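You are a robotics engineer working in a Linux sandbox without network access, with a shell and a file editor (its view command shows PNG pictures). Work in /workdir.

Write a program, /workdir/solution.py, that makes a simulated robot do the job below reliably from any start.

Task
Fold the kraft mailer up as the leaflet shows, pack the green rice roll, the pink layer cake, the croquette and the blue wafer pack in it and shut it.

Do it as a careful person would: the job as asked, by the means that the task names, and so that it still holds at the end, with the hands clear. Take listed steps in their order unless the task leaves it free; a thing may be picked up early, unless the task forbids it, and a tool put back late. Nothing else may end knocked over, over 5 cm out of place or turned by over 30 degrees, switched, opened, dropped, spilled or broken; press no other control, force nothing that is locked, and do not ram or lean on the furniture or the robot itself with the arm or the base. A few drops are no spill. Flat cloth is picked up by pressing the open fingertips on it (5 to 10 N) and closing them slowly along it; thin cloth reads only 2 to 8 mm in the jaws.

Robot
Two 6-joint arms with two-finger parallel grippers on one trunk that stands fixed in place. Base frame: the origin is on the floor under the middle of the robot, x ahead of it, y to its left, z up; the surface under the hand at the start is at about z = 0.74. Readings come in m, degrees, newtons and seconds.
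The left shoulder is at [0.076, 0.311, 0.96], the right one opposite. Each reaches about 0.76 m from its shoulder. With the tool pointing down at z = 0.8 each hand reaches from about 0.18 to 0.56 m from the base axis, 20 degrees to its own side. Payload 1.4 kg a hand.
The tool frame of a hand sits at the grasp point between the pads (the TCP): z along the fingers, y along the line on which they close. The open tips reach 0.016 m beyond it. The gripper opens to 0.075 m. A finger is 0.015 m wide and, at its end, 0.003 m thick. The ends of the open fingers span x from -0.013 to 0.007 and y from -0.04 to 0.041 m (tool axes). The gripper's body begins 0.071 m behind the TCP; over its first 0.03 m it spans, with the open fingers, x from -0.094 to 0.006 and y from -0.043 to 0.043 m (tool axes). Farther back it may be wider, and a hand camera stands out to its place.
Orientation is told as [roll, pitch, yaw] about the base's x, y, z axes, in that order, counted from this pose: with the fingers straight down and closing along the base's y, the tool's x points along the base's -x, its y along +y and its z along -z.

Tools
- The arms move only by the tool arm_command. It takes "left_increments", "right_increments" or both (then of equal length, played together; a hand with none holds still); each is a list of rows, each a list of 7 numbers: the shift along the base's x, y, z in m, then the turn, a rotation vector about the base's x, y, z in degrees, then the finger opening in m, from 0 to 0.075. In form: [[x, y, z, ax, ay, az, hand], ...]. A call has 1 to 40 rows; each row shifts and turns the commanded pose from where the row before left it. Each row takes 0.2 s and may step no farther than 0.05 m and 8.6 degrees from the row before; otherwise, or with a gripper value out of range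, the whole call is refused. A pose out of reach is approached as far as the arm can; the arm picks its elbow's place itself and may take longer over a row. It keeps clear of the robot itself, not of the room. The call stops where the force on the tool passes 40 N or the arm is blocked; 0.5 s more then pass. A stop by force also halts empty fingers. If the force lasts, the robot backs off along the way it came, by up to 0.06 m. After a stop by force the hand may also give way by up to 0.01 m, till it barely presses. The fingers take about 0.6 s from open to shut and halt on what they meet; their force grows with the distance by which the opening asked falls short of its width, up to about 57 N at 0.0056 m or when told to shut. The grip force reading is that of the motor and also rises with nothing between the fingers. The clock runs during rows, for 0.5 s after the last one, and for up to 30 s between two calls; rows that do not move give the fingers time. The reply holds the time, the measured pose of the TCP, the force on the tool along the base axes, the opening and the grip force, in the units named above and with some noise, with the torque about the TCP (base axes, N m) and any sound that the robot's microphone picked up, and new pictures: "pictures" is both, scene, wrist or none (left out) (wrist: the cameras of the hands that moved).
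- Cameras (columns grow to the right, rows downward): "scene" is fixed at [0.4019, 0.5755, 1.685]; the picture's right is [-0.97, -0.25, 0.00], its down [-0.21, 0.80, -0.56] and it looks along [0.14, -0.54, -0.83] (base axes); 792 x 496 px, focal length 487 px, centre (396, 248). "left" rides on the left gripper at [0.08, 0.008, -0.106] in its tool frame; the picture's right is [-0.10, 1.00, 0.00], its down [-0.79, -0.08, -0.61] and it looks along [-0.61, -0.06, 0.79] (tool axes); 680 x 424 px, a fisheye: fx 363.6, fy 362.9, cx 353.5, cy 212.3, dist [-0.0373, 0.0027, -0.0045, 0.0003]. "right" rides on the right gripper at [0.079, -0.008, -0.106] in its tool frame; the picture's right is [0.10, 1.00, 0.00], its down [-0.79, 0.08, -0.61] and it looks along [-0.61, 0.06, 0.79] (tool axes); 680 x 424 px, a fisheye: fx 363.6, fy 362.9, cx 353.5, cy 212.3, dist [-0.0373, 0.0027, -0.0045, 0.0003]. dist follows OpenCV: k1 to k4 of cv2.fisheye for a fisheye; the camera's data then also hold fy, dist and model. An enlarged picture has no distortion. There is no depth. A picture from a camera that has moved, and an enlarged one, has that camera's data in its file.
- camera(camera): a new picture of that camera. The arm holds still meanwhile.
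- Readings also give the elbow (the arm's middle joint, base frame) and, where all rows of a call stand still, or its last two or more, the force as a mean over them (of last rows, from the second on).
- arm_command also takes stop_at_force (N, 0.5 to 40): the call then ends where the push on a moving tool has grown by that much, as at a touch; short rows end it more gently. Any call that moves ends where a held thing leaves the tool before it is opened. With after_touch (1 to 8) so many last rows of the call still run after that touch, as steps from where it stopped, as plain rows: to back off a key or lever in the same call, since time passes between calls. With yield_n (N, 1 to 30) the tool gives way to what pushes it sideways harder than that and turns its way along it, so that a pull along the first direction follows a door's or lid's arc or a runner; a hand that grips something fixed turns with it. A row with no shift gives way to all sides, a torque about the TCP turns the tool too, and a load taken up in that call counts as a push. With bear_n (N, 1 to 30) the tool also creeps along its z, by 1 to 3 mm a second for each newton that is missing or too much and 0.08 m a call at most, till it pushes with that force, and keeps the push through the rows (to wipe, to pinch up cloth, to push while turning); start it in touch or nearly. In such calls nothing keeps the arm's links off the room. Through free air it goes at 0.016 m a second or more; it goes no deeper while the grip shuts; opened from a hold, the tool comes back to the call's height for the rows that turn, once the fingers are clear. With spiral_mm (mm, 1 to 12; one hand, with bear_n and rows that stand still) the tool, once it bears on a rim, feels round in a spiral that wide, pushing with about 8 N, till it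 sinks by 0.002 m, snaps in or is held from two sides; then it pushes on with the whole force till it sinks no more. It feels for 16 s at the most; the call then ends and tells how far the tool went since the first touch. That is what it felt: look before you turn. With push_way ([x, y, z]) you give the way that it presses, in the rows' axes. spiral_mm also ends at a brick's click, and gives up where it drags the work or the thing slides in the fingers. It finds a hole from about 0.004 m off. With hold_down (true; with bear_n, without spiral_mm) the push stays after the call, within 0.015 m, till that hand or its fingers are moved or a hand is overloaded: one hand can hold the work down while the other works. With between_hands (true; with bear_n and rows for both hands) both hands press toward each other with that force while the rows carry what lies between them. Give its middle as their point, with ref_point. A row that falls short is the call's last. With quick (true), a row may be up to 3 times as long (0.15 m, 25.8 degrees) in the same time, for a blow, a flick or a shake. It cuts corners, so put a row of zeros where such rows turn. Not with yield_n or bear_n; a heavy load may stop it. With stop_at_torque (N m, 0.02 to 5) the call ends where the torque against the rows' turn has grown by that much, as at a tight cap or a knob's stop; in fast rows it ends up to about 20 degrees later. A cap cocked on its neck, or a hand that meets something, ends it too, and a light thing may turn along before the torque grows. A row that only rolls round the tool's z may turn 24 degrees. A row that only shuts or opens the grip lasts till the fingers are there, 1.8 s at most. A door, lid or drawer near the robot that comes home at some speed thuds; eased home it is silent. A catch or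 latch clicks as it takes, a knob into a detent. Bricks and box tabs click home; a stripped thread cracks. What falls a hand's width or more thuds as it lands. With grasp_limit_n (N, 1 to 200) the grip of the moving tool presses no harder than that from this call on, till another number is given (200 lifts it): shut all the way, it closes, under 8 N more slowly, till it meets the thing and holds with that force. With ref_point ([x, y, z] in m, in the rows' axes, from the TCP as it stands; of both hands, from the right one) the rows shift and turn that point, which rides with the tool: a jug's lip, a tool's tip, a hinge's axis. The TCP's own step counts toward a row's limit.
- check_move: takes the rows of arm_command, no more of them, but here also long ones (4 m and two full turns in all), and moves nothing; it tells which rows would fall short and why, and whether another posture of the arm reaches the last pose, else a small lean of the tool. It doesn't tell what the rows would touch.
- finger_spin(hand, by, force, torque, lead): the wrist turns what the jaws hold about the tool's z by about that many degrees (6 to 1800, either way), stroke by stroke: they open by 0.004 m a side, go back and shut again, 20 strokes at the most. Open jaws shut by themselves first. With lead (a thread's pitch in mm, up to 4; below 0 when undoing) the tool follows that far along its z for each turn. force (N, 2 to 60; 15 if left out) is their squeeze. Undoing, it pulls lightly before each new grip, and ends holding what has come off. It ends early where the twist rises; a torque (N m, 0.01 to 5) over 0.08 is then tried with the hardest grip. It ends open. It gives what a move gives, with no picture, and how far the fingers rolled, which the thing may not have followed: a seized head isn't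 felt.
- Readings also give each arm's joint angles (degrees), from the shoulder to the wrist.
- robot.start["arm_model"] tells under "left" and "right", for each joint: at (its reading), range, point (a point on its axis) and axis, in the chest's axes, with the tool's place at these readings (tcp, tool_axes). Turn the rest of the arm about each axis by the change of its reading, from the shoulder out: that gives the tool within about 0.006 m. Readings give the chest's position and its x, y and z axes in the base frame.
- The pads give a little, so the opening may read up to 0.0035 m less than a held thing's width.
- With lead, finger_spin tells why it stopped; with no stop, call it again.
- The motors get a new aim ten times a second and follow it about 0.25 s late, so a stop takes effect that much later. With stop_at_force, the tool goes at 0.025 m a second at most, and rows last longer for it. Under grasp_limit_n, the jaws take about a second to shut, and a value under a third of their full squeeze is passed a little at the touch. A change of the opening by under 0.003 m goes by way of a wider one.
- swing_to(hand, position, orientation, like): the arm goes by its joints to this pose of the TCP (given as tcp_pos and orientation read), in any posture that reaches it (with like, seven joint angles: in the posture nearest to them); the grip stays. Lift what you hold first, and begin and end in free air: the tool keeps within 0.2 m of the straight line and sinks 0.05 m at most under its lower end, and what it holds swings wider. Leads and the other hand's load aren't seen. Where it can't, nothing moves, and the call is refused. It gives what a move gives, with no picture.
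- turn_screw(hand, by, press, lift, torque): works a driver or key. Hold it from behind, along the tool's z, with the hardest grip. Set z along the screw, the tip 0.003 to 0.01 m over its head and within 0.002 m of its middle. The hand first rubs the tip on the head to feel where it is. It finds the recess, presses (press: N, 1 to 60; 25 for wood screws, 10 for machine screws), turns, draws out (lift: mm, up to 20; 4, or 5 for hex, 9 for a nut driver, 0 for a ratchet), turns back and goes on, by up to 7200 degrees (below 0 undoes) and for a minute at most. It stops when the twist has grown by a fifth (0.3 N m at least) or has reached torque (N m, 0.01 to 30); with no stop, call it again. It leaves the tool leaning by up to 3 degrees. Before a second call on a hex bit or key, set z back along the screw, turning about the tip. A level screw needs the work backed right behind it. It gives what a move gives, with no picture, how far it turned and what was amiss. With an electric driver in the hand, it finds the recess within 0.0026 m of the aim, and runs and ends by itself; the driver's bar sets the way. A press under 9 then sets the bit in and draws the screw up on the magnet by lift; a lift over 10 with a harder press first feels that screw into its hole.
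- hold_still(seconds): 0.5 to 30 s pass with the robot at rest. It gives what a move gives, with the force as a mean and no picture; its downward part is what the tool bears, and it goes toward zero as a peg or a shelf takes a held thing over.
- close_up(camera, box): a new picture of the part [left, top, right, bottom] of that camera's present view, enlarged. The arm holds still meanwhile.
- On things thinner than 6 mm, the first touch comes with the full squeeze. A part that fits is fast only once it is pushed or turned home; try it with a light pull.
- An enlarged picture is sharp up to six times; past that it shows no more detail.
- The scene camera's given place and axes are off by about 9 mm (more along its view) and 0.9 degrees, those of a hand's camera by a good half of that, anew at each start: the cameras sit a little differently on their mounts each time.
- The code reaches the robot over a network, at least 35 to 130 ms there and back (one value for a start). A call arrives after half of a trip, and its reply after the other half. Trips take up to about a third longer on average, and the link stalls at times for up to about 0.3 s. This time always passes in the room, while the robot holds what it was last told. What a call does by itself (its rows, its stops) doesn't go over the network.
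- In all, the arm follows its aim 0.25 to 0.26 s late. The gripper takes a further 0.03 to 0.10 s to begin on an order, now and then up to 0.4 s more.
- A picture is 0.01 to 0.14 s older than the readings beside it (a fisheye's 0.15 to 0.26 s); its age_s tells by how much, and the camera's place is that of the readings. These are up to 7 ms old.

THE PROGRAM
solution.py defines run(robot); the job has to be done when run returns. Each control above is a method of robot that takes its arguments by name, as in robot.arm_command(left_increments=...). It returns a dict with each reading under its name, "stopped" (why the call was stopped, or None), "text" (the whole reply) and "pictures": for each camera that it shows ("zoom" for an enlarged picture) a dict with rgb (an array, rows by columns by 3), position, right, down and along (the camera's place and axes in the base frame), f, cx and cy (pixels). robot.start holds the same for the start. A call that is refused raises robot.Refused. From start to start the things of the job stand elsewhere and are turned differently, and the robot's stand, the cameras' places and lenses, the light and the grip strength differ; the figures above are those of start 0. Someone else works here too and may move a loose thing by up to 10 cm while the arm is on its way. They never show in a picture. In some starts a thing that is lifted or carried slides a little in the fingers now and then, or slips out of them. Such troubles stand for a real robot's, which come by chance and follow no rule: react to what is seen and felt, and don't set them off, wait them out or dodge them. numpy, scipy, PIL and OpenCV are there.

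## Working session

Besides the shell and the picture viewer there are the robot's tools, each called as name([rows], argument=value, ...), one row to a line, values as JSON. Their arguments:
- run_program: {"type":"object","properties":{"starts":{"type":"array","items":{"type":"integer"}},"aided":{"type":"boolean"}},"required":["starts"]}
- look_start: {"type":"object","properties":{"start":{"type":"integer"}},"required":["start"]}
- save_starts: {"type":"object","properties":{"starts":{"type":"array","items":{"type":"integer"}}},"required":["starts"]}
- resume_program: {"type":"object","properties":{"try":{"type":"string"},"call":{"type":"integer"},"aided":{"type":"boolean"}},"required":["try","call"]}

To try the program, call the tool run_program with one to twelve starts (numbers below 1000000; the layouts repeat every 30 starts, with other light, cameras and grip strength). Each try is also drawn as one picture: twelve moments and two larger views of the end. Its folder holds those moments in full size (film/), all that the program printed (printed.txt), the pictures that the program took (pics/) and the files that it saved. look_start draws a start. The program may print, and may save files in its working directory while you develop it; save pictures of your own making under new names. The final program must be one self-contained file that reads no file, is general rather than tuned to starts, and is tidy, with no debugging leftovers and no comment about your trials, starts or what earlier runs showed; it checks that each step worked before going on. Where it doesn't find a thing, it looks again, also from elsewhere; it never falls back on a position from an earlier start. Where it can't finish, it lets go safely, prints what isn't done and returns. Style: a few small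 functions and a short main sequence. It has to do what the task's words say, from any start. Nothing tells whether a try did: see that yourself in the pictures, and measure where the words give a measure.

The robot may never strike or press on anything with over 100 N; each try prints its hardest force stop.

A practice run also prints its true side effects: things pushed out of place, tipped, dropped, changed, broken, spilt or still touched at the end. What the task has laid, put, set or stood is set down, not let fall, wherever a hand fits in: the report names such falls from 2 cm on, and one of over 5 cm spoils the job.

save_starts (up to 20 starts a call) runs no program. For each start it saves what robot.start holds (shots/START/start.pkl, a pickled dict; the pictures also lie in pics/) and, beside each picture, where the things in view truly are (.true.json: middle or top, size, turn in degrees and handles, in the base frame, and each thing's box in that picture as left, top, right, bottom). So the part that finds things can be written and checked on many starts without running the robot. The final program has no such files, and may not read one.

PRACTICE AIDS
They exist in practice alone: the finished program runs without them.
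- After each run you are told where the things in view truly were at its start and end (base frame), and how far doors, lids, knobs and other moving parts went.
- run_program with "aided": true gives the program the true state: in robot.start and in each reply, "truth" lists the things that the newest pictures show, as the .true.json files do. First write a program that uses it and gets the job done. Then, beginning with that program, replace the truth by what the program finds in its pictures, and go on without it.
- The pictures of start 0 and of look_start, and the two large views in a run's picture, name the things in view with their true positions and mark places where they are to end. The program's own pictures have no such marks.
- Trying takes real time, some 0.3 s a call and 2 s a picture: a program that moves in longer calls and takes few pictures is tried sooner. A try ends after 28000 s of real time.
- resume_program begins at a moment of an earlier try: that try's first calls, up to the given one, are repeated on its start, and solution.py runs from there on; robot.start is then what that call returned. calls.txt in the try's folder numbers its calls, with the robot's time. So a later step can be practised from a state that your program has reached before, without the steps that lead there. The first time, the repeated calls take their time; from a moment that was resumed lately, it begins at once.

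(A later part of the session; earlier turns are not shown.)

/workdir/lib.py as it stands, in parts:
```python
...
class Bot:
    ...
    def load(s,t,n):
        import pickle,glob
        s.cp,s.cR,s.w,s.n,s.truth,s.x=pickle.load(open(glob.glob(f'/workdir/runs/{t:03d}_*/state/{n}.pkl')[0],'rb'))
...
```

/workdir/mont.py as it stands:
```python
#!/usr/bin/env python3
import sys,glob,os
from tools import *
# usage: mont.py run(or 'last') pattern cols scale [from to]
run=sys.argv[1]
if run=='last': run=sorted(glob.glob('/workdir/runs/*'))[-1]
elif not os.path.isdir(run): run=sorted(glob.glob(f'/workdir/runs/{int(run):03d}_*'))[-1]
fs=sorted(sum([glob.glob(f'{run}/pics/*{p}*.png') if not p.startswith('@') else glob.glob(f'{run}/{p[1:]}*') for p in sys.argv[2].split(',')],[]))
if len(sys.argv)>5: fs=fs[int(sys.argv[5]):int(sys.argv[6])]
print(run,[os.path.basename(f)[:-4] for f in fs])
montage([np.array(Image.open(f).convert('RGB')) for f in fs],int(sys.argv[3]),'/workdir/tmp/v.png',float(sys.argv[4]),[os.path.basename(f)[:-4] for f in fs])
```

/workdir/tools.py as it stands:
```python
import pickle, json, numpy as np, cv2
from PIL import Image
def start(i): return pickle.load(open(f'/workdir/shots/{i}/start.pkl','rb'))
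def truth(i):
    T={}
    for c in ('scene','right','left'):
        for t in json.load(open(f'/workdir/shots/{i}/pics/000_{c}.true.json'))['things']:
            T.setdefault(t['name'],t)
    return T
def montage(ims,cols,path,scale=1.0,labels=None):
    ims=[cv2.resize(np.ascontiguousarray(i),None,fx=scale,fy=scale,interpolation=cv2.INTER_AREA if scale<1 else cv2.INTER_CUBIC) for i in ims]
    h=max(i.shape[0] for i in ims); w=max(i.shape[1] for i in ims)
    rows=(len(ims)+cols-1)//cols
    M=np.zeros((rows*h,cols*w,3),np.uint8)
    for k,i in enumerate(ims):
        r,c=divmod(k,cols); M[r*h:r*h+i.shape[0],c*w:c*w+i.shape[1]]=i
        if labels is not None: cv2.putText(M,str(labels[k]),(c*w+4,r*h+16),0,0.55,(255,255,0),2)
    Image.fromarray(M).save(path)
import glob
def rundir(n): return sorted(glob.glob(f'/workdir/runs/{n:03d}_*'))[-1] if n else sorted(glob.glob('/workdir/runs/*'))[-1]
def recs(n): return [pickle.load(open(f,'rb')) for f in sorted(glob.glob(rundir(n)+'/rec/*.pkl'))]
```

```bash
cd /workdir; cat dev.py; cat ov.sh lg.sh tmp/stub.py; cat tmp/ed.py
```

```text
"""loads the parts of the program into one namespace"""
import glob as _g
for _f in sorted(_g.glob('/workdir/src/*.py')):
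    exec(compile(open(_f).read(),_f,'exec'),globals())
np.set_printoptions(precision=1,suppress=True,linewidth=220)
def tag(r,name,key=None):
    p=dict(r['pictures'][key or name],camera=name)
    if name in HANDS: p['q']=np.radians(r[name+'_joint angles'])[Chain.JOINTS]
    return p
def toolR(o): return Rotation.from_euler('xyz',o,degrees=True).as_matrix()@DOWN
def overlay(bel,pic,trace=True):
    im=pic['rgb'].copy(); cam,_=bel.camera(pic); card=bel.card()
    P,_,_=card.rim(); d=P-cam['position']; L=np.linalg.norm(d,axis=1)
    vis=card.hit(cam['position'],d/L[:,None])[1]>L-0.003
    for a in project(cam,P[vis&(d@cam['along']>0.02)]): cv2.circle(im,(int(a[0]),int(a[1])),1,(255,0,0),-1)
    if trace and (getattr(bel,'trace',None) or {}).get(pic['camera']):
        for a,g in zip(*bel.trace[pic['camera']][1:]): cv2.circle(im,(int(a[0]),int(a[1])),1,(0,255,0) if g else (255,255,0),-1)
    return im
import pickle,os,time
from PIL import Image
class Proxy:
    """counts calls, keeps replies and the truth, saves the state for resuming"""
    def __init__(s,robot): s.r=robot; s.start=robot.start; s.n=0; s.truth={}; s.seen={}; s.Refused=robot.Refused; s.rig=None; s.note(robot.start)
    def note(s,r):
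        if r.get('pictures') and r.get('truth'):
            s.seen={t['name'].replace('kraft mailer ',''):t for t in r['truth']}; s.truth.update(s.seen)
    def __getattr__(s,k):
        if k.startswith('__'): raise AttributeError(k)
        def f(**kw):
            r=getattr(s.r,k)(**kw); s.n+=1; s.note(r)
            os.makedirs('rec',exist_ok=True); pickle.dump(dict(r,call=k,kw=kw),open(f'rec/{s.n:04d}.pkl','wb'))
            odd=[l for l in r['text'].split('\n') if not l.startswith(('stops so far','clock','left_','right_','left joints','right joints','chest'))]
            if k not in('camera','close_up') and ([l for l in odd if not l.startswith('hardest press')] or r['stopped']): log('  !',s.n,(r['stopped'] or '')[:90],' | '.join(l for l in odd if not l.startswith(('hardest press','stopped in')))[:130])
            return r
        return f
def checkpoint(rig,name=''):
    px=rig.robot; rig.robot=None; os.makedirs('ck',exist_ok=True)
    pickle.dump((rig,px.n,px.truth),open(f'ck/{px.n}.pkl','wb')); rig.robot=px
    if name: print('== ck',px.n,name,'t=%.0f'%rig.reply['clock'])
def begin(robot,resume=None):
    px=Proxy(robot)
    if resume:
        rig,px.n,px.truth=pickle.load(open(_g.glob(f'/workdir/runs/{resume[0]:03d}_*/ck/{resume[1]}.pkl')[0],'rb')); rig.robot=px
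        return rig
    return Rig(px)
def short(n): return ''.join(w[0] for w in n.split())
TRUE={'front wall':'front','back wall':'back','lid':'lid','tuck flap':'tuck'}
for _s,_S in (('left','L'),('right','R')):
    for _a,_b in (('front ear','front ear'),('back ear','back ear'),('outer wall','outer'),('wall top','top'),('inner wall','inner'),('lid wing','wing')): TRUE[f'{_s} {_a}']=f'{_b} {_S}'
def ang(rig):
    s=rig.robot.seen; m=s.get('kraft mailer',{})
    print('    T',m.get('centre'),m.get('yaw'),m.get('tilt'),{TRUE[n]:t['now'] for n,t in s.items() if 'now' in t and abs(t['now'])>0.5})
def adopt(rig,place=False):
    """copy the true crease angles (and place) into the belief"""
    b=rig.belief
    for n,t in rig.robot.seen.items():
        if 'now' in t: b.expect(TRUE[n],t['now'],0.3)
def hold(card,yaw,*tilts):
    """tool down with the camera towards azimuth yaw of the box frame, then tilted about box axes"""
    R=spin(UP,yaw-180)@DOWN
    for ax,d in tilts: R=spin({'u':[1,0,0],'v':[0,1,0],'z':UP}[ax],d)@R
    return card.axes@R
def say(rig,h,tag=''):
    H=rig.hands[h]; c=rig.belief.card(); p,R=H.pose()
    print(rig.robot.n,tag,h[0],'tip',c.local(p),'aim',c.local(H.aim[0]),'rot',np.degrees(rotvec(R@H.aim[1].T))@c.axes,'F',H.force@c.axes,'w %.1f'%(1000*H.opening),'MISS %.3f'%H.miss if getattr(H,'miss',0)>1e-3 else '')
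def see(rig,cam,use=True):
    p=rig.picture(cam); rig.belief.trace=None
    if use=='truth': adopt(rig)
    n=rig.belief.update(p) if use else 0
    os.makedirs('ov',exist_ok=True); Image.fromarray(overlay(rig.belief,p)).save(f'ov/{rig.robot.n:04d}_{cam}.png'); checkpoint(rig)
    return p
def quickstart(robot):
    rig=begin(robot); b=rig.belief; m=rig.robot.truth['kraft mailer']
    b.x[54:57]=[*m['centre'][:2],np.radians(m['yaw'])]; b.loosen(1,0.3)
    b.update(dict(robot.start['pictures']['scene'],camera='scene'))
    rig.move({h:[(np.array([0.36,s*0.16,0.9]),spin(UP,-s*35)@DOWN,0.075)] for h,s in (('left',1),('right',-1))},rest=1)
    for h in HANDS:
        p=rig.picture(h); H=rig.hands[h]
        print(h,b.calibrate_mount(p,H.tcp,H.tool,H.opening),b.update(p))
    return rig
def zoom(rig,h,side=0,half=30):
    H=rig.hands[h]; x=353.5+side*(H.opening/2+0.0016)/0.142*363+(-6 if h=='left' else 6); y=170
    return rig.robot.close_up(camera=h,box=[int(x-half*1.6),int(y-half),int(x+half*1.6),int(y+half)])
def retruth(rig,cam):
    """look, and put the card where the truth says (mm rounding only)"""
    see(rig,cam,False); adopt(rig); ang(rig)
def line(rig,h,*names,tag=''):
    H=rig.hands[h]; c=rig.belief.card(); p,R=H.pose(); s=rig.robot.seen; inv={v:k for k,v in TRUE.items()}; m=s.get('kraft mailer',{})
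    print(rig.robot.n,tag,c.local(p),'F',(H.force@c.axes).round(),[s.get(inv[n],{}).get('now') for n in names],m.get('centre'),m.get('yaw'))
def reach(rig,h,tip,R):
    H=rig.hands[h]; q,m=H.chain.inverse(tip-TIP*R[:,2],R,H.aim_q); _,_,P,_=H.chain.forward(q)
    return 'miss %.3f q %s wrist-dist %.3f'%(m,np.degrees(q).round(),np.linalg.norm(P[3]-P[1]))
_move=Rig.move
def _ckmove(self,*a,**k):
    if isinstance(self.robot,Proxy) and hasattr(self,'reply'): checkpoint(self)
    return _move(self,*a,**k)
Rig.move=_ckmove
_picture=Rig.picture
def _ckpicture(self,*a,**k):
    if isinstance(self.robot,Proxy) and hasattr(self,'reply'): checkpoint(self)
    return _picture(self,*a,**k)
Rig.picture=_ckpicture
def est(rig): c=rig.belief.card(); print('    E',c.origin[:2]*1000,round(c.yaw,1),{k:round(v) for k,v in c.angle.items() if abs(v)>2})
def park(rig,name): rig.travel({name:(np.array([0.36,SIDE[name]*0.25,0.95]),tool_axes(UP,SIDE[name]*LEFT),0.075)})

# ---- harness for whole runs
import traceback
def log(*a):
    with open('log.txt','a') as f: print(*a,file=f)
def state(rig):
    c=rig.belief.card(); s=rig.robot.seen; m=s.get('kraft mailer'); out=[]
    out.append('E(%.0f,%.0f,%.0f)'%(*c.origin[:2]*1000,c.yaw))
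    if m: out.append('T-E(%.0f,%.0f,%.0f)'%(*(np.array(m['centre'][:2])-c.origin[:2])*1000,wrap(m['yaw']-c.yaw))+(' tilt%s'%m['tilt'] if m.get('tilt') else ''))
    T={TRUE[n]:t['now'] for n,t in s.items() if 'now' in t}; last=rig.__dict__.setdefault('last',{})
    for n in CREASES:
        t=T.get(n); e=c.angle[n]
        if t is not None and (abs(t-last.get(n,0))>2.5 or abs(t-e)>7): out.append('%s %.0f/%.0f'%(short(n) if ' ' in n else n,t,e)); last[n]=t
    return ' '.join(out)
_update=Belief.update
CUR=[None]
def _logupdate(self,pictures,unsure=()):
    self.trace={}; rig=CUR[0]
    if rig is not None:
        os.makedirs('bp',exist_ok=True); pickle.dump((self,pictures,unsure,rig.robot.truth),open(f'bp/{rig.robot.n:04d}.pkl','wb'))
    _update(self,pictures,unsure)
    if rig is not None:
        a,b,j=self.overlap; ov='%.2f'%a+('>%.2f JUMP '%b+str({k:round(v) for k,v in zip(['x','y','yaw']+CREASES,j*([1000]*2+[57.3]*17)) if v}) if j.any() else '')
        os.makedirs('ov',exist_ok=True); ns=[]
        for p in pictures:
            t=self.trace.get(p['camera']); ns.append(p['camera'][0]+str(int(t[2].sum()) if t else 0))
            Image.fromarray(overlay(self,p)).save(f'ov/{rig.robot.n:04d}_{p["camera"]}.jpg',quality=88)
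        log(rig.robot.n,*ns,ov,state(rig))
Belief.update=_logupdate
PEEK=[True]
def peek(rig,name,*more):
    if not PEEK[0]: return
    p=rig.picture('scene'); H=rig.hands[name]; c=rig.belief.card()
    os.makedirs('ov',exist_ok=True); Image.fromarray(overlay(rig.belief,p,False)).save(f'ov/{rig.robot.n:04d}_peek.jpg',quality=88)
    log(rig.robot.n,'peek',state(rig),'| tip',c.local(H.pose()[0]).round(),'aim',c.local(H.aim[0]).round(),'F',(H.force@c.axes).round(),*more)
_steer=Hand.steer
def _logsteer(self,*a):
    r=_steer(self,*a)
    if self.miss>0.003 and CUR[0] is not None and getattr(self,'told_miss',None)!=CUR[0].robot.n:
        self.told_miss=CUR[0].robot.n; log('  MISS',CUR[0].robot.n,self.name,'%.3f'%self.miss,np.degrees(self.aim_q).round())
    return r
Hand.steer=_logsteer
def whole(robot,resume=None,last=None,peeks=True):
    """resume=(run,start,step name)"""
    PEEK[0]=peeks; names=[s.__name__ for s in STEPS]; first=0
    if resume:
        px=Proxy(robot); rig,px.n,px.truth=pickle.load(open(_g.glob(f'/workdir/runs/{resume[0]:03d}_start{resume[1]}/ck/{resume[2]}.pkl')[0],'rb')); rig.robot=px; first=names.index(resume[2])
    else: rig=begin(robot)
    CUR[0]=rig
    for step in STEPS[first:names.index(last)+1 if last else None]:
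        px=rig.robot; rig.robot=None; os.makedirs('ck',exist_ok=True); pickle.dump((rig,px.n,px.truth),open(f'ck/{step.__name__}.pkl','wb')); rig.robot=px
        log('==',step.__name__,px.n)
        try:
            e=attempt(rig,step)
            if e: log('FAILED',e); print('FAILED',step.__name__,e); return
        except Exception: log(traceback.format_exc()); print('ERROR',step.__name__,traceback.format_exc()[-300:]); return
    log('== end',rig.robot.n); print('DONE')
Rig.move=_move; Rig.picture=_picture
def pickonly(robot):
    """only find, coax and pick the snacks, and lay them on the blank"""
    global place,in_box
    rig=begin(robot); CUR[0]=rig
    edge,*rig.room=free_table(rig.belief,survey(rig,0.0,calibrate=True)); rig.belief.table_edge=edge
    done=set()
    def place(rig,s):
        p=np.array([0.36+0.05*(s.slot[1]>0),SIDE[s.hand]*0.09,0.79]); R=tool_axes(UP,SIDE[s.hand]*LEFT)
        rig.travel({s.hand:(p,R,None)}); ok=holds(rig,s); log('HELD',s.name,ok,rig.hands[s.hand].opening)
        if ok: done.add(s.name)
        set_down(rig,s,p-UP*0.042)
    in_box=lambda rig,sight:False
    for tries in range(4):
        for s in SNACKS:
            if s.name not in done:
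                try: pack_one(rig,s,tries)
                except Failed as e: log('RETRY',e)
    log('== end',rig.robot.n,len(done)); print('DONE',len(done))
#!/bin/bash
for f in /workdir/runs/$1*/log.txt; do echo $(basename $(dirname $f)) $(grep -E '^==' $f | tail -1) ; grep -E '^RETRY|^FAILED|Error' $f | cut -c1-120 | uniq -c | sed 's/^/   /'; done
#!/bin/bash
# lg.sh RUN_START [from-step] [lines]
sed -n "/^== ${2:-lay_out}/,\$p" /workdir/runs/$1/log.txt | grep -v '^  File\|^    \|^Traceback\|^$' | cut -c1-${4:-190} | head -n ${3:-60}
import sys; sys.path.insert(0,'/workdir')
from dev import *
def run(robot): whole(robot)
def sub(f,a,b,n=1):
    f='/workdir/'+('src/' if f[1]=='_' else '')+f; s=open(f).read(); assert s.count(a)>=1,(f,a); open(f,'w').write(s.replace(a,b) if n==0 else s.replace(a,b,n))
def between(f,a,b,new):
    """replace from the start of a up to (not including) b"""
    f='/workdir/'+('src/' if f[1]=='_' else '')+f; s=open(f).read(); i=s.index(a); j=s.index(b,i) if b else len(s); open(f,'w').write(s[:i]+new+s[j:])
```

```bash
cd /workdir; for s in 23 29; do echo "--- $s"; cut -c1-200 runs/083_start$s/log.txt; done
```

```text
--- 23
4 l212 r226 s232 0.41 E(461,-46,-70) T-E(-5,1,0)
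pick green rice roll 0.06 (array([481.9, 352.9, 753.5]), -30, np.float64(0.94)) [0.478, 0.355, 0.754] 150.0 lean 0
pick green rice roll 0.026 (array([482.4, 353.1, 753.5]), -29, np.float64(0.94)) [0.478, 0.355, 0.754] 150.0 lean 0
HELD green rice roll True 0.0278
18 l131 1.00 E(458,-46,-70) T-E(-3,1,0)
packed green rice roll (array([-146.7,   -2.6,   12. ]), 89, np.float64(1.0))
pick pink layer cake 0.06 (array([442.3, 287.5, 753.5]), -39, np.float64(0.94)) [0.434, 0.289, 0.754] 141.0 lean 0
pick pink layer cake 0.026 (array([469.3, 331.3, 753.5]), -30, np.float64(0.78)) [0.474, 0.34, 0.754] 141.0 lean 0
pick pink layer cake 0.06 (array([480.3, 338.2, 753.5]), -39, np.float64(0.92)) [0.474, 0.34, 0.754] 141.0 lean 0
pick pink layer cake 0.06 (array([480.1, 338.3, 753.5]), -38, np.float64(0.93)) [0.474, 0.34, 0.754] 141.0 lean 0
pick pink layer cake 0.026 (array([481.4, 337.9, 753.5]), -39, np.float64(0.92)) [0.474, 0.34, 0.754] 141.0 lean 0
HELD pink layer cake True 0.0318
42 l132 0.98 E(459,-43,-70) T-E(-4,-2,-0)
packed pink layer cake (array([-160.2,  -50.9,   12. ]), 89, np.float64(0.95))
pick croquette 0.06 (array([ 641.4, -496.4,  753.5]), -75, np.float64(0.95)) [0.63, -0.499, 0.754] -74.0 lean 35
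pick croquette 0.026 (array([ 635.7, -493.1,  753.5]), -75, np.float64(0.9)) [0.63, -0.499, 0.754] -74.0 lean 35
pick blue wafer pack 0.06 (array([ 639. , -527.5,  753.5]), -61, np.float64(0.61)) [0.613, -0.523, 0.76] -64.0 lean 35
pick croquette 0.06 (array([ 607.4, -529.7,  753.5]), -58, np.float64(0.79)) [0.592, -0.53, 0.754] -64.0 lean 31
pick croquette 0.026 (array([ 613.4, -533.9,  753.5]), -53, np.float64(0.73)) [0.592, -0.53, 0.754] -64.0 lean 31
pick blue wafer pack 0.06 (array([ 637.7, -537.2,  753.5]), -66, np.float64(0.57)) [0.614, -0.53, 0.76] -69.0 lean 35
pick croquette 0.06 (array([ 601. , -529.8,  753.5]), -70, np.float64(0.98)) [0.59, -0.532, 0.754] -69.0 lean 31
pick croquette 0.026 (array([ 602.9, -532.3,  753.5]), -70, np.float64(0.97)) [0.59, -0.532, 0.754] -69.0 lean 31
pick blue wafer pack 0.06 (array([ 649. , -529.1,  753.5]), -44, np.float64(0.87)) [0.62, -0.523, 0.76] -58.0 lean 35
== end 148 2
--- 29
4 l216 r233 s131 0.67 E(377,-39,-103) T-E(-2,1,-0)
pick green rice roll 0.06 (array([412.4, 370.2, 753.5]), -74, np.float64(0.95)) [0.408, 0.37, 0.754] 106.0 lean 0
pick green rice roll 0.026 (array([410.9, 369.9, 753.5]), -74, np.float64(0.96)) [0.408, 0.37, 0.754] 106.0 lean 0
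HELD green rice roll True 0.0275
18 l155 1.00 E(374,-37,-103) T-E(1,-1,0)
packed green rice roll (array([-134.1,    0.5,   12. ]), 90, np.float64(0.99))
pick pink layer cake 0.06 (array([330.8, 356.6, 753.5]), -83, np.float64(0.91)) [0.33, 0.353, 0.754] 97.0 lean 0
pick pink layer cake 0.06 (array([330.7, 356.3, 753.5]), -82, np.float64(0.92)) [0.33, 0.353, 0.754] 97.0 lean 0
pick pink layer cake 0.026 (array([332.7, 355.8, 753.5]), -83, np.float64(0.9)) [0.33, 0.353, 0.754] 97.0 lean 0
HELD pink layer cake True 0.0319
37 l136 1.00 E(375,-37,-103) T-E(0,-1,-0)
packed pink layer cake (array([-124.9,  -47.9,   12. ]), 90, np.float64(0.95))
pick croquette 0.06 (array([ 599.6, -403.8,  753.5]), 55, np.float64(0.97)) [0.596, -0.406, 0.754] -125.0 lean 25
pick croquette 0.026 (array([ 603.1, -401.5,  753.5]), 55, np.float64(0.92)) [0.596, -0.406, 0.754] -125.0 lean 25
HELD croquette True 0.0272
54 r97 1.00 E(372,-38,-103) T-E(3,-0,-0)
packed croquette (array([64.2, -2.6, 12. ]), -89, np.float64(0.97))
pick blue wafer pack 0.06 (array([ 649.3, -450.5,  753.5]), 63, np.float64(0.9)) [0.646, -0.448, 0.753] -116.0 lean 31
pick blue wafer pack 0.06 (array([ 651. , -449.7,  753.5]), 63, np.float64(0.89)) [0.646, -0.448, 0.753] -116.0 lean 31
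pick blue wafer pack 0.06 (array([ 652.5, -452.8,  753.5]), 63, np.float64(0.93)) [0.646, -0.448, 0.753] -116.0 lean 31
== end 104 3
```

```bash
cd /workdir; cat rr.py tmp/tr.py rp.py | head -80; ls runs/083_start23 runs/083_start23/film
```

```text
import pickle,glob,sys,numpy as np
np.set_printoptions(precision=1,suppress=True,linewidth=220)
run,h,a,b=sys.argv[1],sys.argv[2],int(sys.argv[3]),int(sys.argv[4])
d=sorted(glob.glob('runs/*'))[-1] if run=='last' else sorted(glob.glob(f'runs/{int(run):03d}_*'))[-1] if run.isdigit() else 'runs/'+run
for n in range(a,b+1):
    try: r=pickle.load(open(f'{d}/rec/{n:04d}.pkl','rb'))
    except FileNotFoundError: continue
    if r['call']=='camera':
        print(n,'cam',r['kw']['camera'],[(t['name'][:8],t['centre'],t['yaw']) for t in r.get('truth',[]) if len(sys.argv)>5 and any(w in t['name'] for w in sys.argv[5].split(','))]); continue
    odd=[l for l in r['text'].split('\n') if not l.startswith(('stops so far','clock','left_','right_','left joints','right joints','chest'))]
    print(n,r['clock'],{k[0]:len(v) for k,v in r['kw'].items() if 'incr' in k},np.array(r[h+'_tcp_pos'])*1000,'F',r[h+'_wrist_force'],'w',r[h+'_gripper_width'],r[h+'_grip_force'],r['stopped'] or '',odd or '')
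import pickle,glob,sys
run,a,b=sys.argv[1],int(sys.argv[2]),int(sys.argv[3]); keys=sys.argv[4].split(',')
for n in range(a,b+1):
    try: r=pickle.load(open(f'/workdir/runs/{run}/rec/{n:04d}.pkl','rb'))
    except FileNotFoundError: continue
    if r.get('truth') and r.get('pictures'):
        print(n,[(t['name'].replace('kraft mailer ',''),t.get('now',t.get('centre'))) for t in r['truth'] if any(t['name'].endswith(k) for k in keys)])
import sys,pickle,numpy as np
from tools import montage
run=sys.argv[1]; ims=[];names=[]
for n in sys.argv[2].split(','):
    r=pickle.load(open(f'/workdir/runs/{run}/rec/{int(n):04d}.pkl','rb'))
    for c,p in r['pictures'].items(): ims.append(p['rgb']); names.append(f'{n} {c}')
montage(ims,int(sys.argv[3]),'/workdir/tmp/v.png',float(sys.argv[4]),names)
runs/083_start23:
bp
calls.txt
film
film.png
log.txt
ov
pics
printed.txt
rec
solution.py

runs/083_start23/film:
00_0s.png
01_18s.png
02_40s.png
03_56s.png
04_74s.png
05_90s.png
06_112s.png
07_124s.png
08_143s.png
09_163s.png
10_197s.png
11_216s.png
```

```bash
cd /workdir; python rr.py 083_start23 right 43 148 croq,blue,tray | cut -c1-230 | head -110
```

```text
43 54.2 {'l': 3} [ 379.9 -265.8  984.9] F [-1.8, -0.5, -0.1] w 0.0751 0.0  
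44 55.7 {'l': 4} [ 380.  -265.8  984.9] F [-1.9, -1.2, -1.7] w 0.0751 0.0  
45 58.9 {'r': 13} [ 373.6 -380.   994.8] F [-3.2, 1.0, -2.7] w 0.0001 43.8  
46 cam right [('croquett', [0.673, -0.494, 0.754], -72.0), ('blue waf', [0.748, -0.465, 0.753], -63.0), ('snack tr', [0.456, 0.323, 0.745], 146.0)]
47 60.0 {'r': 1} [ 373.6 -380.   995.1] F [-2.8, 1.2, -0.9] w 0.0001 44.0  
48 63.2 {'r': 13} [ 354.2 -292.8  963.4] F [3.0, 1.3, 1.7] w 0.075 0.0  
49 66.4 {'r': 13} [ 373.7 -379.9  994.1] F [-2.8, 1.2, -2.8] w 0.0001 41.5  
50 cam right [('croquett', [0.673, -0.494, 0.754], -72.0), ('blue waf', [0.748, -0.465, 0.753], -63.0), ('snack tr', [0.456, 0.323, 0.745], 146.0)]
51 cam scene [('croquett', [0.673, -0.494, 0.754], -72.0), ('blue waf', [0.748, -0.465, 0.753], -63.0), ('snack tr', [0.456, 0.323, 0.745], 146.0)]
52 67.6 {'r': 1} [ 373.7 -380.6  994.1] F [-3.2, 1.6, -2.0] w 0.0001 41.6  
53 70.8 {'r': 13} [ 354.8 -294.5  963.4] F [1.8, -0.2, 0.8] w 0.0745 0.0  
54 74.1 {'r': 13} [ 373.4 -380.6  994.5] F [-7.5, 2.2, -3.3] w 0.0 43.8  
55 cam right [('croquett', [0.673, -0.494, 0.754], -72.0), ('blue waf', [0.748, -0.465, 0.753], -63.0), ('snack tr', [0.456, 0.323, 0.745], 146.0)]
56 77.0 {'r': 9} [ 626.3 -505.   801.1] F [4.6, -1.1, -0.9] w 0.0 43.9  
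57 cam right [('croquett', [0.673, -0.494, 0.754], -72.0), ('blue waf', [0.748, -0.465, 0.753], -63.0), ('snack tr', [0.711, -0.48, 0.745], -69.0), ('snack tr', [0.456, 0.323, 0.745], 146.0)]
58 78.0 {'r': 1} [ 634.6 -506.7  773.5] F [-14.1, 4.6, 0.5] w 0.0 43.4  
59 79.6 {'r': 5} [ 638.2 -506.8  755. ] F [-3.3, 0.6, 3.7] w 0.0 43.3  
60 81.3 {'r': 6} [ 611.3 -497.   752.5] F [6.4, -1.4, 4.5] w 0.0 43.3  
61 82.7 {'r': 4} [ 610.9 -499.5  813. ] F [1.5, -1.0, -2.0] w 0.0 44.0  
62 85.2 {'r': 9} [ 370.2 -380.7  995.4] F [2.9, 0.3, 0.7] w 0.0 43.1  
63 cam right [('croquett', [0.651, -0.489, 0.754], -74.0), ('blue waf', [0.727, -0.462, 0.753], -65.0), ('snack tr', [0.456, 0.323, 0.745], 146.0)]
64 88.0 {'r': 9} [ 643.3 -489.5  800.5] F [-12.4, 2.5, 0.5] w 0.0 44.1  
65 cam right [('croquett', [0.651, -0.489, 0.754], -74.0), ('blue waf', [0.727, -0.462, 0.753], -65.0), ('snack tr', [0.689, -0.476, 0.745], -71.0), ('snack tr', [0.456, 0.323, 0.745], 146.0)]
66 88.9 {'r': 1} [ 648.9 -490.5  795.1] F [-6.2, 1.6, 0.8] w 0.0 43.9  
67 90.5 {'r': 5} [ 653.6 -492.8  775.4] F [-0.8, 0.3, 2.0] w 0.0 44.1  
68 91.9 {'r': 4} [ 627.2 -500.   774.8] F [9.4, -1.3, 2.7] w 0.0 43.8  
69 93.1 {'r': 3} [ 630.1 -502.7  838.5] F [-4.0, 0.7, -2.3] w 0.0 43.9  
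70 95.5 {'r': 9} [ 369.  -381.9  993.7] F [7.9, -2.2, 2.1] w 0.0 43.7  
71 cam right [('croquett', [0.63, -0.499, 0.754], -74.0), ('blue waf', [0.727, -0.462, 0.753], -65.0), ('snack tr', [0.456, 0.323, 0.745], 146.0)]
72 98.5 {'r': 9} [ 620.3 -493.4  812.7] F [-13.5, 3.5, -0.3] w 0.0655 0.1  
73 cam right [('croquett', [0.63, -0.499, 0.754], -74.0), ('blue waf', [0.727, -0.462, 0.753], -65.0), ('snack tr', [0.689, -0.476, 0.745], -71.0), ('snack tr', [0.456, 0.323, 0.745], 146.0)]
74 99.5 {'r': 1} [ 627.4 -495.4  778.8] F [0.5, 0.0, 0.6] w 0.0655 0.0  
75 cam right [('croquett', [0.63, -0.499, 0.754], -74.0), ('blue waf', [0.727, -0.462, 0.753], -65.0), ('snack tr', [0.689, -0.476, 0.745], -71.0), ('snack tr', [0.456, 0.323, 0.745], 146.0)]
76 101.0 {'r': 4} [ 632.6 -498.4  769. ] F [-6.0, 2.2, 5.5] w 0.0653 0.1  
77 102.4 {'r': 4} [ 622.9 -495.9  797.1] F [-0.4, -0.1, -1.7] w 0.0656 0.1  
78 103.6 {'r': 3} [ 622.7 -495.6  868.6] F [-4.5, 1.9, -1.2] w 0.0656 0.1  
79 108.2 {'r': 20} [ 351.6 -295.2  962.9] F [1.6, 0.2, 0.5] w 0.0736 0.1  
80 111.4 {'r': 13} [ 372.3 -382.9  993.3] F [-5.0, 1.3, -2.7] w 0.0 42.9  
81 cam right [('croquett', [0.637, -0.502, 0.754], -73.0), ('blue waf', [0.733, -0.464, 0.753], -63.0), ('snack tr', [0.456, 0.323, 0.745], 146.0)]
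82 cam scene [('croquett', [0.637, -0.502, 0.754], -73.0), ('blue waf', [0.733, -0.464, 0.753], -63.0), ('snack tr', [0.456, 0.323, 0.745], 146.0)]
83 115.1 {'r': 12} [ 719.6 -465.2  794.8] F [-13.4, 3.0, 2.8] w 0.0 42.1  
84 cam right [('croquett', [0.637, -0.502, 0.754], -73.0), ('blue waf', [0.733, -0.464, 0.753], -63.0), ('snack tr', [0.695, -0.478, 0.745], -69.0), ('snack tr', [0.456, 0.323, 0.745], 146.0)]
85 116.0 {'r': 1} [ 724.7 -464.4  787.7] F [-7.5, 1.0, 1.1] w 0.0 42.2  
86 117.6 {'r': 5} [ 730.4 -465.3  769. ] F [-1.4, 0.6, 1.1] w 0.0 42.7  
87 119.6 {'r': 7} [ 661.7 -488.9  751.2] F [9.0, -1.1, -1.0] w 0.0 41.8  
88 120.8 {'r': 3} [ 659.1 -489.9  808.5] F [-0.6, -0.5, -1.8] w 0.0 41.9  
89 123.8 {'r': 12} [ 372.9 -381.6  997.9] F [6.1, -0.7, 1.4] w 0.0 42.1  
90 cam right [('croquett', [0.62, -0.508, 0.754], -71.0), ('blue waf', [0.704, -0.477, 0.76], -70.0), ('snack tr', [0.456, 0.323, 0.745], 146.0)]
91 cam scene [('croquett', [0.62, -0.508, 0.754], -71.0), ('blue waf', [0.704, -0.477, 0.76], -70.0), ('snack tr', [0.456, 0.323, 0.745], 146.0)]
92 127.0 {'r': 10} [ 696.4 -476.2  794.8] F [-14.4, 2.2, 1.1] w 0.0 42.3  
93 cam right [('croquett', [0.62, -0.508, 0.754], -71.0), ('blue waf', [0.704, -0.477, 0.76], -70.0), ('snack tr', [0.688, -0.479, 0.745], -69.0), ('snack tr', [0.456, 0.323, 0.745], 146.0)]
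94 127.9 {'r': 1} [ 702.1 -474.7  788.9] F [-11.4, 1.9, 1.4] w 0.0 42.3  
95 129.5 {'r': 5} [ 715.6 -475.5  780.6] F [-5.8, 0.3, 3.9] w 0.0 42.5  
96 131.5 {'r': 7} [ 655.5 -490.1  778.3] F [5.3, 0.1, 2.6] w 0.0 41.7  
97 132.7 {'r': 3} [ 660.  -490.2  842.1] F [5.6, -0.1, -2.1] w 0.0 41.9  
98 135.3 {'r': 10} [ 373.4 -380.1  998. ] F [6.4, -1.1, 2.9] w 0.0 42.4  
99 cam right [('croquett', [0.62, -0.508, 0.754], -71.0), ('blue waf', [0.645, -0.496, 0.76], -59.0), ('snack tr', [0.456, 0.323, 0.745], 146.0)]
100 cam scene [('croquett', [0.62, -0.508, 0.754], -71.0), ('blue waf', [0.645, -0.496, 0.76], -59.0), ('snack tr', [0.456, 0.323, 0.745], 146.0)]
101 138.2 {'r': 9} [ 639.6 -492.3  800.6] F [-2.7, 1.4, 1.4] w 0.0 41.5  
102 cam right [('croquett', [0.62, -0.508, 0.754], -71.0), ('blue waf', [0.645, -0.496, 0.76], -59.0), ('snack tr', [0.688, -0.479, 0.745], -69.0), ('snack tr', [0.456, 0.323, 0.745], 146.0)]
103 139.1 {'r': 1} [ 649.4 -489.1  793.1] F [-12.0, 3.3, 0.1] w 0.0 41.9  
104 140.7 {'r': 5} [ 661.5 -488.9  775.3] F [0.1, -0.5, 2.0] w 0.0 42.2  
105 142.1 {'r': 4} [ 628.8 -511.5  772.5] F [9.8, -1.3, 1.6] w 0.0 41.5  
106 143.3 {'r': 3} [ 630.7 -515.4  834.7] F [-1.4, 0.9, -2.6] w 0.0 42.0  
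107 145.7 {'r': 9} [ 369.5 -382.6  993.8] F [7.2, -2.2, 2.5] w 0.0 41.6  
108 cam right [('croquett', [0.592, -0.53, 0.754], -64.0), ('blue waf', [0.613, -0.523, 0.76], -64.0), ('snack tr', [0.456, 0.323, 0.745], 146.0)]
109 cam scene [('croquett', [0.592, -0.53, 0.754], -64.0), ('blue waf', [0.613, -0.523, 0.76], -64.0), ('snack tr', [0.456, 0.323, 0.745], 146.0)]
110 148.5 {'r': 8} [ 610.8 -521.9  813.2] F [-9.0, 4.3, 1.4] w 0.0705 0.0  
111 cam right [('croquett', [0.592, -0.53, 0.754], -64.0), ('blue waf', [0.613, -0.523, 0.76], -64.0), ('snack tr', [0.666, -0.497, 0.745], -69.0), ('snack tr', [0.456, 0.323, 0.745], 146.0)]
112 149.8 {'r': 2} [ 611.3 -523.8  868.7] F [10.6, -3.6, -0.5] w 0.0705 0.0  
113 154.1 {'r': 18} [ 351.1 -295.6  963. ] F [-3.6, -0.8, -2.7] w 0.0746 0.0  
114 157.3 {'r': 13} [ 372.3 -383.   994.1] F [-1.4, 0.9, -1.7] w 0.0 43.3  
115 cam right [('croquett', [0.592, -0.53, 0.754], -64.0), ('blue waf', [0.613, -0.523, 0.76], -64.0), ('snack tr', [0.456, 0.323, 0.745], 146.0)]
116 160.2 {'r': 8} [ 580.7 -527.2  814.7] F [1.7, -0.1, 2.6] w 0.0469 0.1  
117 cam right [('croquett', [0.592, -0.53, 0.754], -64.0), ('blue waf', [0.613, -0.523, 0.76], -64.0), ('snack tr', [0.666, -0.497, 0.745], -69.0), ('snack tr', [0.456, 0.323, 0.745], 146.0)]
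118 161.2 {'r': 1} [ 594.1 -530.3  786.3] F [-11.7, 6.3, 1.0] w 0.0469 0.1  
119 cam right [('croquett', [0.592, -0.53, 0.754], -64.0), ('blue waf', [0.614, -0.523, 0.76], -64.0), ('snack tr', [0.666, -0.497, 0.745], -69.0), ('snack tr', [0.456, 0.323, 0.745], 146.0)]
120 162.8 {'r': 4} [ 612.4 -534.4  781.9] F [-5.4, 3.4, 4.0] w 0.0469 0.1  
121 164.2 {'r': 4} [ 595.1 -529.1  797.3] F [0.6, 0.7, -1.4] w 0.0471 0.0  
122 165.3 {'r': 3} [ 594.6 -528.8  868.5] F [-8.7, 4.4, -2.5] w 0.0471 0.1  
123 169.6 {'r': 18} [ 351.8 -296.1  963.1] F [1.4, 0.3, 0.2] w 0.0744 0.0  
124 172.8 {'r': 13} [ 373.2 -384.4  994.7] F [-8.5, 2.7, -4.1] w 0.0002 43.5  
125 cam right [('croquett', [0.59, -0.532, 0.754], -69.0), ('blue waf', [0.614, -0.53, 0.76], -69.0), ('snack tr', [0.456, 0.323, 0.745], 146.0)]
126 cam scene [('croquett', [0.59, -0.532, 0.754], -69.0), ('blue waf', [0.614, -0.53, 0.76], -69.0), ('snack tr', [0.456, 0.323, 0.745], 146.0)]
127 176.0 {'r': 8} [ 610.4 -528.6  813.6] F [-10.8, 5.5, 0.7] w 0.0543 0.1  
128 cam right [('croquett', [0.59, -0.532, 0.754], -69.0), ('blue waf', [0.614, -0.53, 0.76], -69.0), ('snack tr', [0.666, -0.498, 0.745], -69.0), ('snack tr', [0.456, 0.323, 0.745], 146.0)]
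129 177.3 {'r': 2} [ 609.9 -527.6  869.5] F [-1.3, 0.8, -2.7] w 0.0543 0.0  
130 181.9 {'r': 20} [ 351.1 -296.2  963.1] F [5.0, 0.4, 1.5] w 0.0734 0.1  
131 185.1 {'r': 13} [ 373.5 -385.   994.2] F [3.8, 0.4, 0.9] w 0.0003 44.3  
132 cam right [('croquett', [0.59, -0.532, 0.754], -69.0), ('blue waf', [0.614, -0.53, 0.76], -69.0), ('snack tr', [0.456, 0.323, 0.745], 146.0)]
133 188.2 {'r': 8} [ 580.2 -527.9  813.6] F [0.3, 0.2, 2.2] w 0.0633 0.0  
134 cam right [('croquett', [0.59, -0.532, 0.754], -69.0), ('blue waf', [0.614, -0.53, 0.76], -69.0), ('snack tr', [0.666, -0.498, 0.745], -69.0), ('snack tr', [0.456, 0.323, 0.745], 146.0)]
135 189.2 {'r': 1} [ 588.7 -523.9  782.6] F [-10.7, 3.8, 2.1] w 0.0633 0.1  
136 cam right [('croquett', [0.59, -0.532, 0.754], -69.0), ('blue waf', [0.613, -0.53, 0.76], -69.0), ('snack tr', [0.666, -0.498, 0.745], -69.0), ('snack tr', [0.456, 0.323, 0.745], 146.0)]
137 190.7 {'r': 4} [ 591.8 -525.7  759.2] F [2.0, -0.7, 4.2] w 0.0633 0.1  
138 196.7 {'r': 3} [ 594.6 -528.3  760.7] F [-1.5, 0.0, 2.4] w 0.0503 8.2  
139 198.1 {'r': 4} [ 589.4 -525.1  797.3] F [9.6, -3.6, -1.4] w 0.0426 0.0  
140 199.9 {'r': 3} [ 589.3 -525.8  875.3] F [-11.6, 5.0, -1.9] w 0.0156 0.1  
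141 204.5 {'r': 20} [ 350.5 -296.4  963.1] F [2.8, 1.2, 0.7] w 0.0745 0.0  
142 207.7 {'r': 13} [ 372.3 -383.8  993.9] F [-6.7, 1.9, -3.6] w 0.0302 0.0  
143 cam right [('croquett', [0.586, -0.533, 0.754], -55.0), ('blue waf', [0.62, -0.523, 0.76], -58.0), ('snack tr', [0.456, 0.323, 0.745], 146.0)]
144 cam scene [('croquett', [0.586, -0.533, 0.754], -55.0), ('blue waf', [0.62, -0.523, 0.76], -58.0), ('snack tr', [0.456, 0.323, 0.745], 146.0)]
145 211.1 {'r': 8} [ 614.3 -521.9  812.6] F [-11.1, 6.8, 0.2] w 0.0717 0.1  
146 cam right [('croquett', [0.586, -0.533, 0.754], -55.0), ('blue waf', [0.62, -0.523, 0.76], -58.0), ('snack tr', [0.65, -0.486, 0.745], -55.0), ('snack tr', [0.456, 0.323, 0.745], 146.0)]
147 212.4 {'r': 2} [ 614.1 -522.8  866.4] F [-9.2, 4.7, -1.8] w 0.0717 0.1  
148 216.4 {'r': 17} [ 350.8 -296.3  963.4] F [0.1, 0.4, -0.7] w 0.0747 0.1  
```

```bash
cd /workdir; python rr.py 083_start29 right 55 104 blue,tray | cut -c1-200 | head -60
```

```text
55 80.0 {'r': 3} [357.9 -89.4 877.2] F [-3.2, -3.2, -2.0] w 0.0349 0.0  
56 81.6 {'r': 5} [ 359.4 -289.3  968.7] F [-1.3, 0.4, -3.6] w 0.0749 0.0  
57 84.9 {'r': 13} [ 378.8 -381.1  995. ] F [-7.8, 2.7, -4.8] w 0.0 42.0  
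58 cam right [('blue waf', [0.667, -0.451, 0.753], -116.0), ('snack tr', [0.369, 0.361, 0.745], 102.0)]
59 cam scene [('blue waf', [0.667, -0.451, 0.753], -116.0), ('snack tr', [0.369, 0.361, 0.745], 102.0)]
60 88.4 {'r': 13} [ 358.1 -249.2  994.4] F [0.7, -0.6, 0.6] w 0.0 42.2  
61 cam right [('blue waf', [0.667, -0.451, 0.753], -116.0), ('snack tr', [0.369, 0.361, 0.745], 102.0)]
62 cam scene [('blue waf', [0.667, -0.451, 0.753], -116.0), ('snack tr', [0.369, 0.361, 0.745], 102.0)]
63 90.5 {'r': 6} [ 339.7 -451.2  994.7] F [-2.1, 0.9, -1.1] w 0.0 41.5  
64 cam right [('blue waf', [0.667, -0.451, 0.753], -116.0), ('snack tr', [0.369, 0.361, 0.745], 102.0)]
65 91.6 {'r': 1} [ 339.4 -451.7  994.8] F [-0.8, 0.2, -1.4] w 0.0 41.8  
66 93.4 {'r': 6} [ 359.1 -287.6  963. ] F [-0.5, -1.2, 0.8] w 0.0748 0.1  
67 96.7 {'r': 13} [ 379. -381.  995.] F [-6.1, 2.2, -3.3] w 0.0001 42.0  
68 cam right [('blue waf', [0.667, -0.451, 0.753], -116.0), ('snack tr', [0.369, 0.361, 0.745], 102.0)]
69 cam scene [('blue waf', [0.667, -0.451, 0.753], -116.0), ('snack tr', [0.369, 0.361, 0.745], 102.0)]
70 100.2 {'r': 13} [ 358.8 -248.6  994.5] F [0.9, 0.0, 1.0] w 0.0001 42.7  
71 cam right [('blue waf', [0.667, -0.451, 0.753], -116.0), ('snack tr', [0.369, 0.361, 0.745], 102.0)]
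72 cam scene [('blue waf', [0.667, -0.451, 0.753], -116.0), ('snack tr', [0.369, 0.361, 0.745], 102.0)]
73 102.2 {'r': 6} [ 337.9 -451.7  994.2] F [-1.1, 1.3, -2.1] w 0.0001 42.2  
74 cam right [('blue waf', [0.667, -0.451, 0.753], -116.0), ('snack tr', [0.369, 0.361, 0.745], 102.0)]
75 104.8 {'r': 8} [ 630.5 -437.3  806.1] F [-10.1, 1.0, 0.3] w 0.0001 42.4  
76 cam right [('blue waf', [0.667, -0.451, 0.753], -116.0), ('snack tr', [0.634, -0.43, 0.745], -122.0), ('snack tr', [0.369, 0.361, 0.745], 102.0)]
77 105.8 {'r': 1} [ 626.4 -434.9  775.3] F [1.2, -0.6, 1.1] w 0.0001 42.2  
78 107.4 {'r': 5} [ 630.9 -436.1  759.2] F [-0.2, -0.1, 3.0] w 0.0001 42.3  
79 109.2 {'r': 6} [ 605.9 -430.3  757.2] F [8.6, -1.8, 5.2] w 0.0001 41.5  
80 110.7 {'r': 4} [ 605.8 -433.2  817.9] F [-3.6, 0.8, -3.2] w 0.0001 41.7  
81 113.2 {'r': 9} [ 375.7 -379.3  995.7] F [7.3, -0.2, 3.4] w 0.0001 42.1  
82 cam right [('blue waf', [0.646, -0.448, 0.753], -116.0), ('snack tr', [0.369, 0.361, 0.745], 102.0)]
83 cam scene [('blue waf', [0.646, -0.448, 0.753], -116.0), ('snack tr', [0.369, 0.361, 0.745], 102.0)]
84 116.0 {'r': 7} [ 626.6 -459.2  818.9] F [-10.1, 4.6, -0.4] w 0.0688 0.2  
85 cam right [('blue waf', [0.646, -0.448, 0.753], -116.0), ('snack tr', [0.614, -0.427, 0.745], -122.0), ('snack tr', [0.369, 0.361, 0.745], 102.0)]
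86 116.9 {'r': 1} [ 626.6 -459.4  819.1] F [-5.3, 2.4, 0.4] w 0.0688 0.0  
87 118.2 {'r': 2} [ 624.6 -459.6  876.6] F [12.8, -2.5, 0.0] w 0.0688 0.1  
88 122.4 {'r': 18} [ 355.2 -287.3  963.9] F [5.2, -0.4, 0.6] w 0.0726 0.1  
89 125.7 {'r': 13} [ 377.7 -380.6  995.8] F [-2.6, 1.6, -1.8] w 0.0 42.5  
90 cam right [('blue waf', [0.646, -0.448, 0.753], -116.0), ('snack tr', [0.369, 0.361, 0.745], 102.0)]
91 cam scene [('blue waf', [0.646, -0.448, 0.753], -116.0), ('snack tr', [0.369, 0.361, 0.745], 102.0)]
92 128.5 {'r': 7} [ 627.  -458.3  819. ] F [-5.9, 2.4, 0.9] w 0.0522 0.1  
93 cam right [('blue waf', [0.646, -0.448, 0.753], -116.0), ('snack tr', [0.614, -0.427, 0.745], -122.0), ('snack tr', [0.369, 0.361, 0.745], 102.0)]
94 129.4 {'r': 1} [ 629.  -458.9  821.1] F [-4.8, 1.3, 0.0] w 0.0522 0.1  
95 130.7 {'r': 2} [ 626.7 -457.4  876.2] F [-12.7, 3.3, -1.3] w 0.0522 0.0  
96 134.9 {'r': 18} [ 355.1 -287.1  964.3] F [3.2, -0.5, 1.4] w 0.075 0.0  
97 138.1 {'r': 13} [ 378.1 -380.6  994.3] F [1.0, 0.6, -0.3] w 0.0001 41.6  
98 cam right [('blue waf', [0.646, -0.448, 0.753], -116.0), ('snack tr', [0.369, 0.361, 0.745], 102.0)]
99 cam scene [('blue waf', [0.646, -0.448, 0.753], -116.0), ('snack tr', [0.369, 0.361, 0.745], 102.0)]
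100 141.2 {'r': 7} [ 629.9 -460.3  820.2] F [10.7, -2.6, -0.3] w 0.0689 0.1  
101 cam right [('blue waf', [0.646, -0.448, 0.753], -116.0), ('snack tr', [0.614, -0.427, 0.745], -122.0), ('snack tr', [0.369, 0.361, 0.745], 102.0)]
102 142.1 {'r': 1} [ 629.1 -461.4  819.3] F [2.3, -0.1, 0.7] w 0.0689 0.1  
103 143.3 {'r': 2} [ 626.1 -460.3  873.9] F [-9.0, 3.3, -2.5] w 0.0689 0.1  
104 147.5 {'r': 18} [ 355.6 -287.3  964.9] F [2.6, -0.4, 1.3] w 0.073 0.0  
```

```bash
cd /workdir; python - <<'E'
import json,glob,numpy as np
for s in (16,17,21,22,23,26,29,0):
    T={}
    for f in glob.glob(f'shots/{s}/pics/*.true.json'):
        d=json.load(open(f)); d=d if isinstance(d,list) else d.get('things',d)
        for t in d:
            if not t['name'].startswith('kraft mailer ') : T[t['name']]=t
    print(s,[(n[:12],t.get('centre',t.get('top'))[:2],t.get('yaw'),t.get('size') if s==0 else '') for n,t in T.items()])
E
python mont.py runs/083_start23 @film/00,@film/06,@film/09,@film/11 2 0.8
```

```text
16 [('kraft mailer', [0.461, 0.118], -96.0, ''), ('green rice r', [0.657, 0.424], 68.0, ''), ('pink layer c', [0.585, 0.459], 59.0, ''), ('croquette', [0.535, -0.36], 32.0, ''), ('blue wafer p', [0.49, -0.294], 41.0, ''), ('snack tray', [0.512, -0.327], 35.0, '')]
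17 [('kraft mailer', [0.462, -0.105], -123.0, ''), ('green rice r', [0.652, 0.244], 35.0, ''), ('pink layer c', [0.611, 0.312], 26.0, ''), ('croquette', [0.503, -0.493], 1.0, ''), ('blue wafer p', [0.498, -0.413], 10.0, '')]
21 [('kraft mailer', [0.446, 0.03], -120.0, ''), ('green rice r', [0.52, 0.483], 141.0, ''), ('pink layer c', [0.466, 0.424], 132.0, ''), ('croquette', [0.7, -0.339], 124.0, ''), ('blue wafer p', [0.636, -0.387], 133.0, '')]
22 [('kraft mailer', [0.468, 0.099], -78.0, ''), ('green rice r', [0.594, 0.393], -104.0, ''), ('pink layer c', [0.67, 0.368], -113.0, ''), ('croquette', [0.533, -0.3], 156.0, ''), ('blue wafer p', [0.504, -0.375], 165.0, ''), ('snack tray', [0.519, -0.337], 159.0, '')]
23 [('kraft mailer', [0.456, -0.045], -70.0, ''), ('green rice r', [0.478, 0.355], 150.0, ''), ('pink layer c', [0.434, 0.289], 141.0, ''), ('croquette', [0.673, -0.494], -72.0, ''), ('blue wafer p', [0.748, -0.465], -63.0, ''), ('snack tray', [0.456, 0.322], 146.0, '')]
26 [('kraft mailer', [0.52, -0.1], 28.0, ''), ('green rice r', [0.566, 0.286], -3.0, ''), ('pink layer c', [0.576, 0.366], -11.0, ''), ('croquette', [0.629, -0.435], 90.0, ''), ('blue wafer p', [0.549, -0.439], 99.0, ''), ('snack tray', [0.571, 0.326], -7.0, '')]
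29 [('kraft mailer', [0.375, -0.038], -103.0, ''), ('green rice r', [0.408, 0.37], 106.0, ''), ('pink layer c', [0.33, 0.353], 97.0, ''), ('croquette', [0.596, -0.406], -125.0, ''), ('blue wafer p', [0.664, -0.449], -116.0, ''), ('snack tray', [0.369, 0.361], 102.0, '')]
0 [('kraft mailer', [0.464, -0.024], 63.0, [0.183, 0.116, 0.002]), ('green rice r', [0.519, 0.379], -67.0, [0.066, 0.028, 0.021]), ('pink layer c', [0.595, 0.405], -76.0, [0.054, 0.032, 0.02]), ('croquette', [0.605, -0.408], 52.0, [0.066, 0.027, 0.021]), ('blue wafer p', [0.539, -0.363], 61.0, [0.061, 0.032, 0.018]), ('snack tray', [0.557, 0.392], -71.0, [0.15, 0.2, 0.011])]
runs/083_start23 ['00_0s', '06_112s', '09_163s', '11_216s']
```

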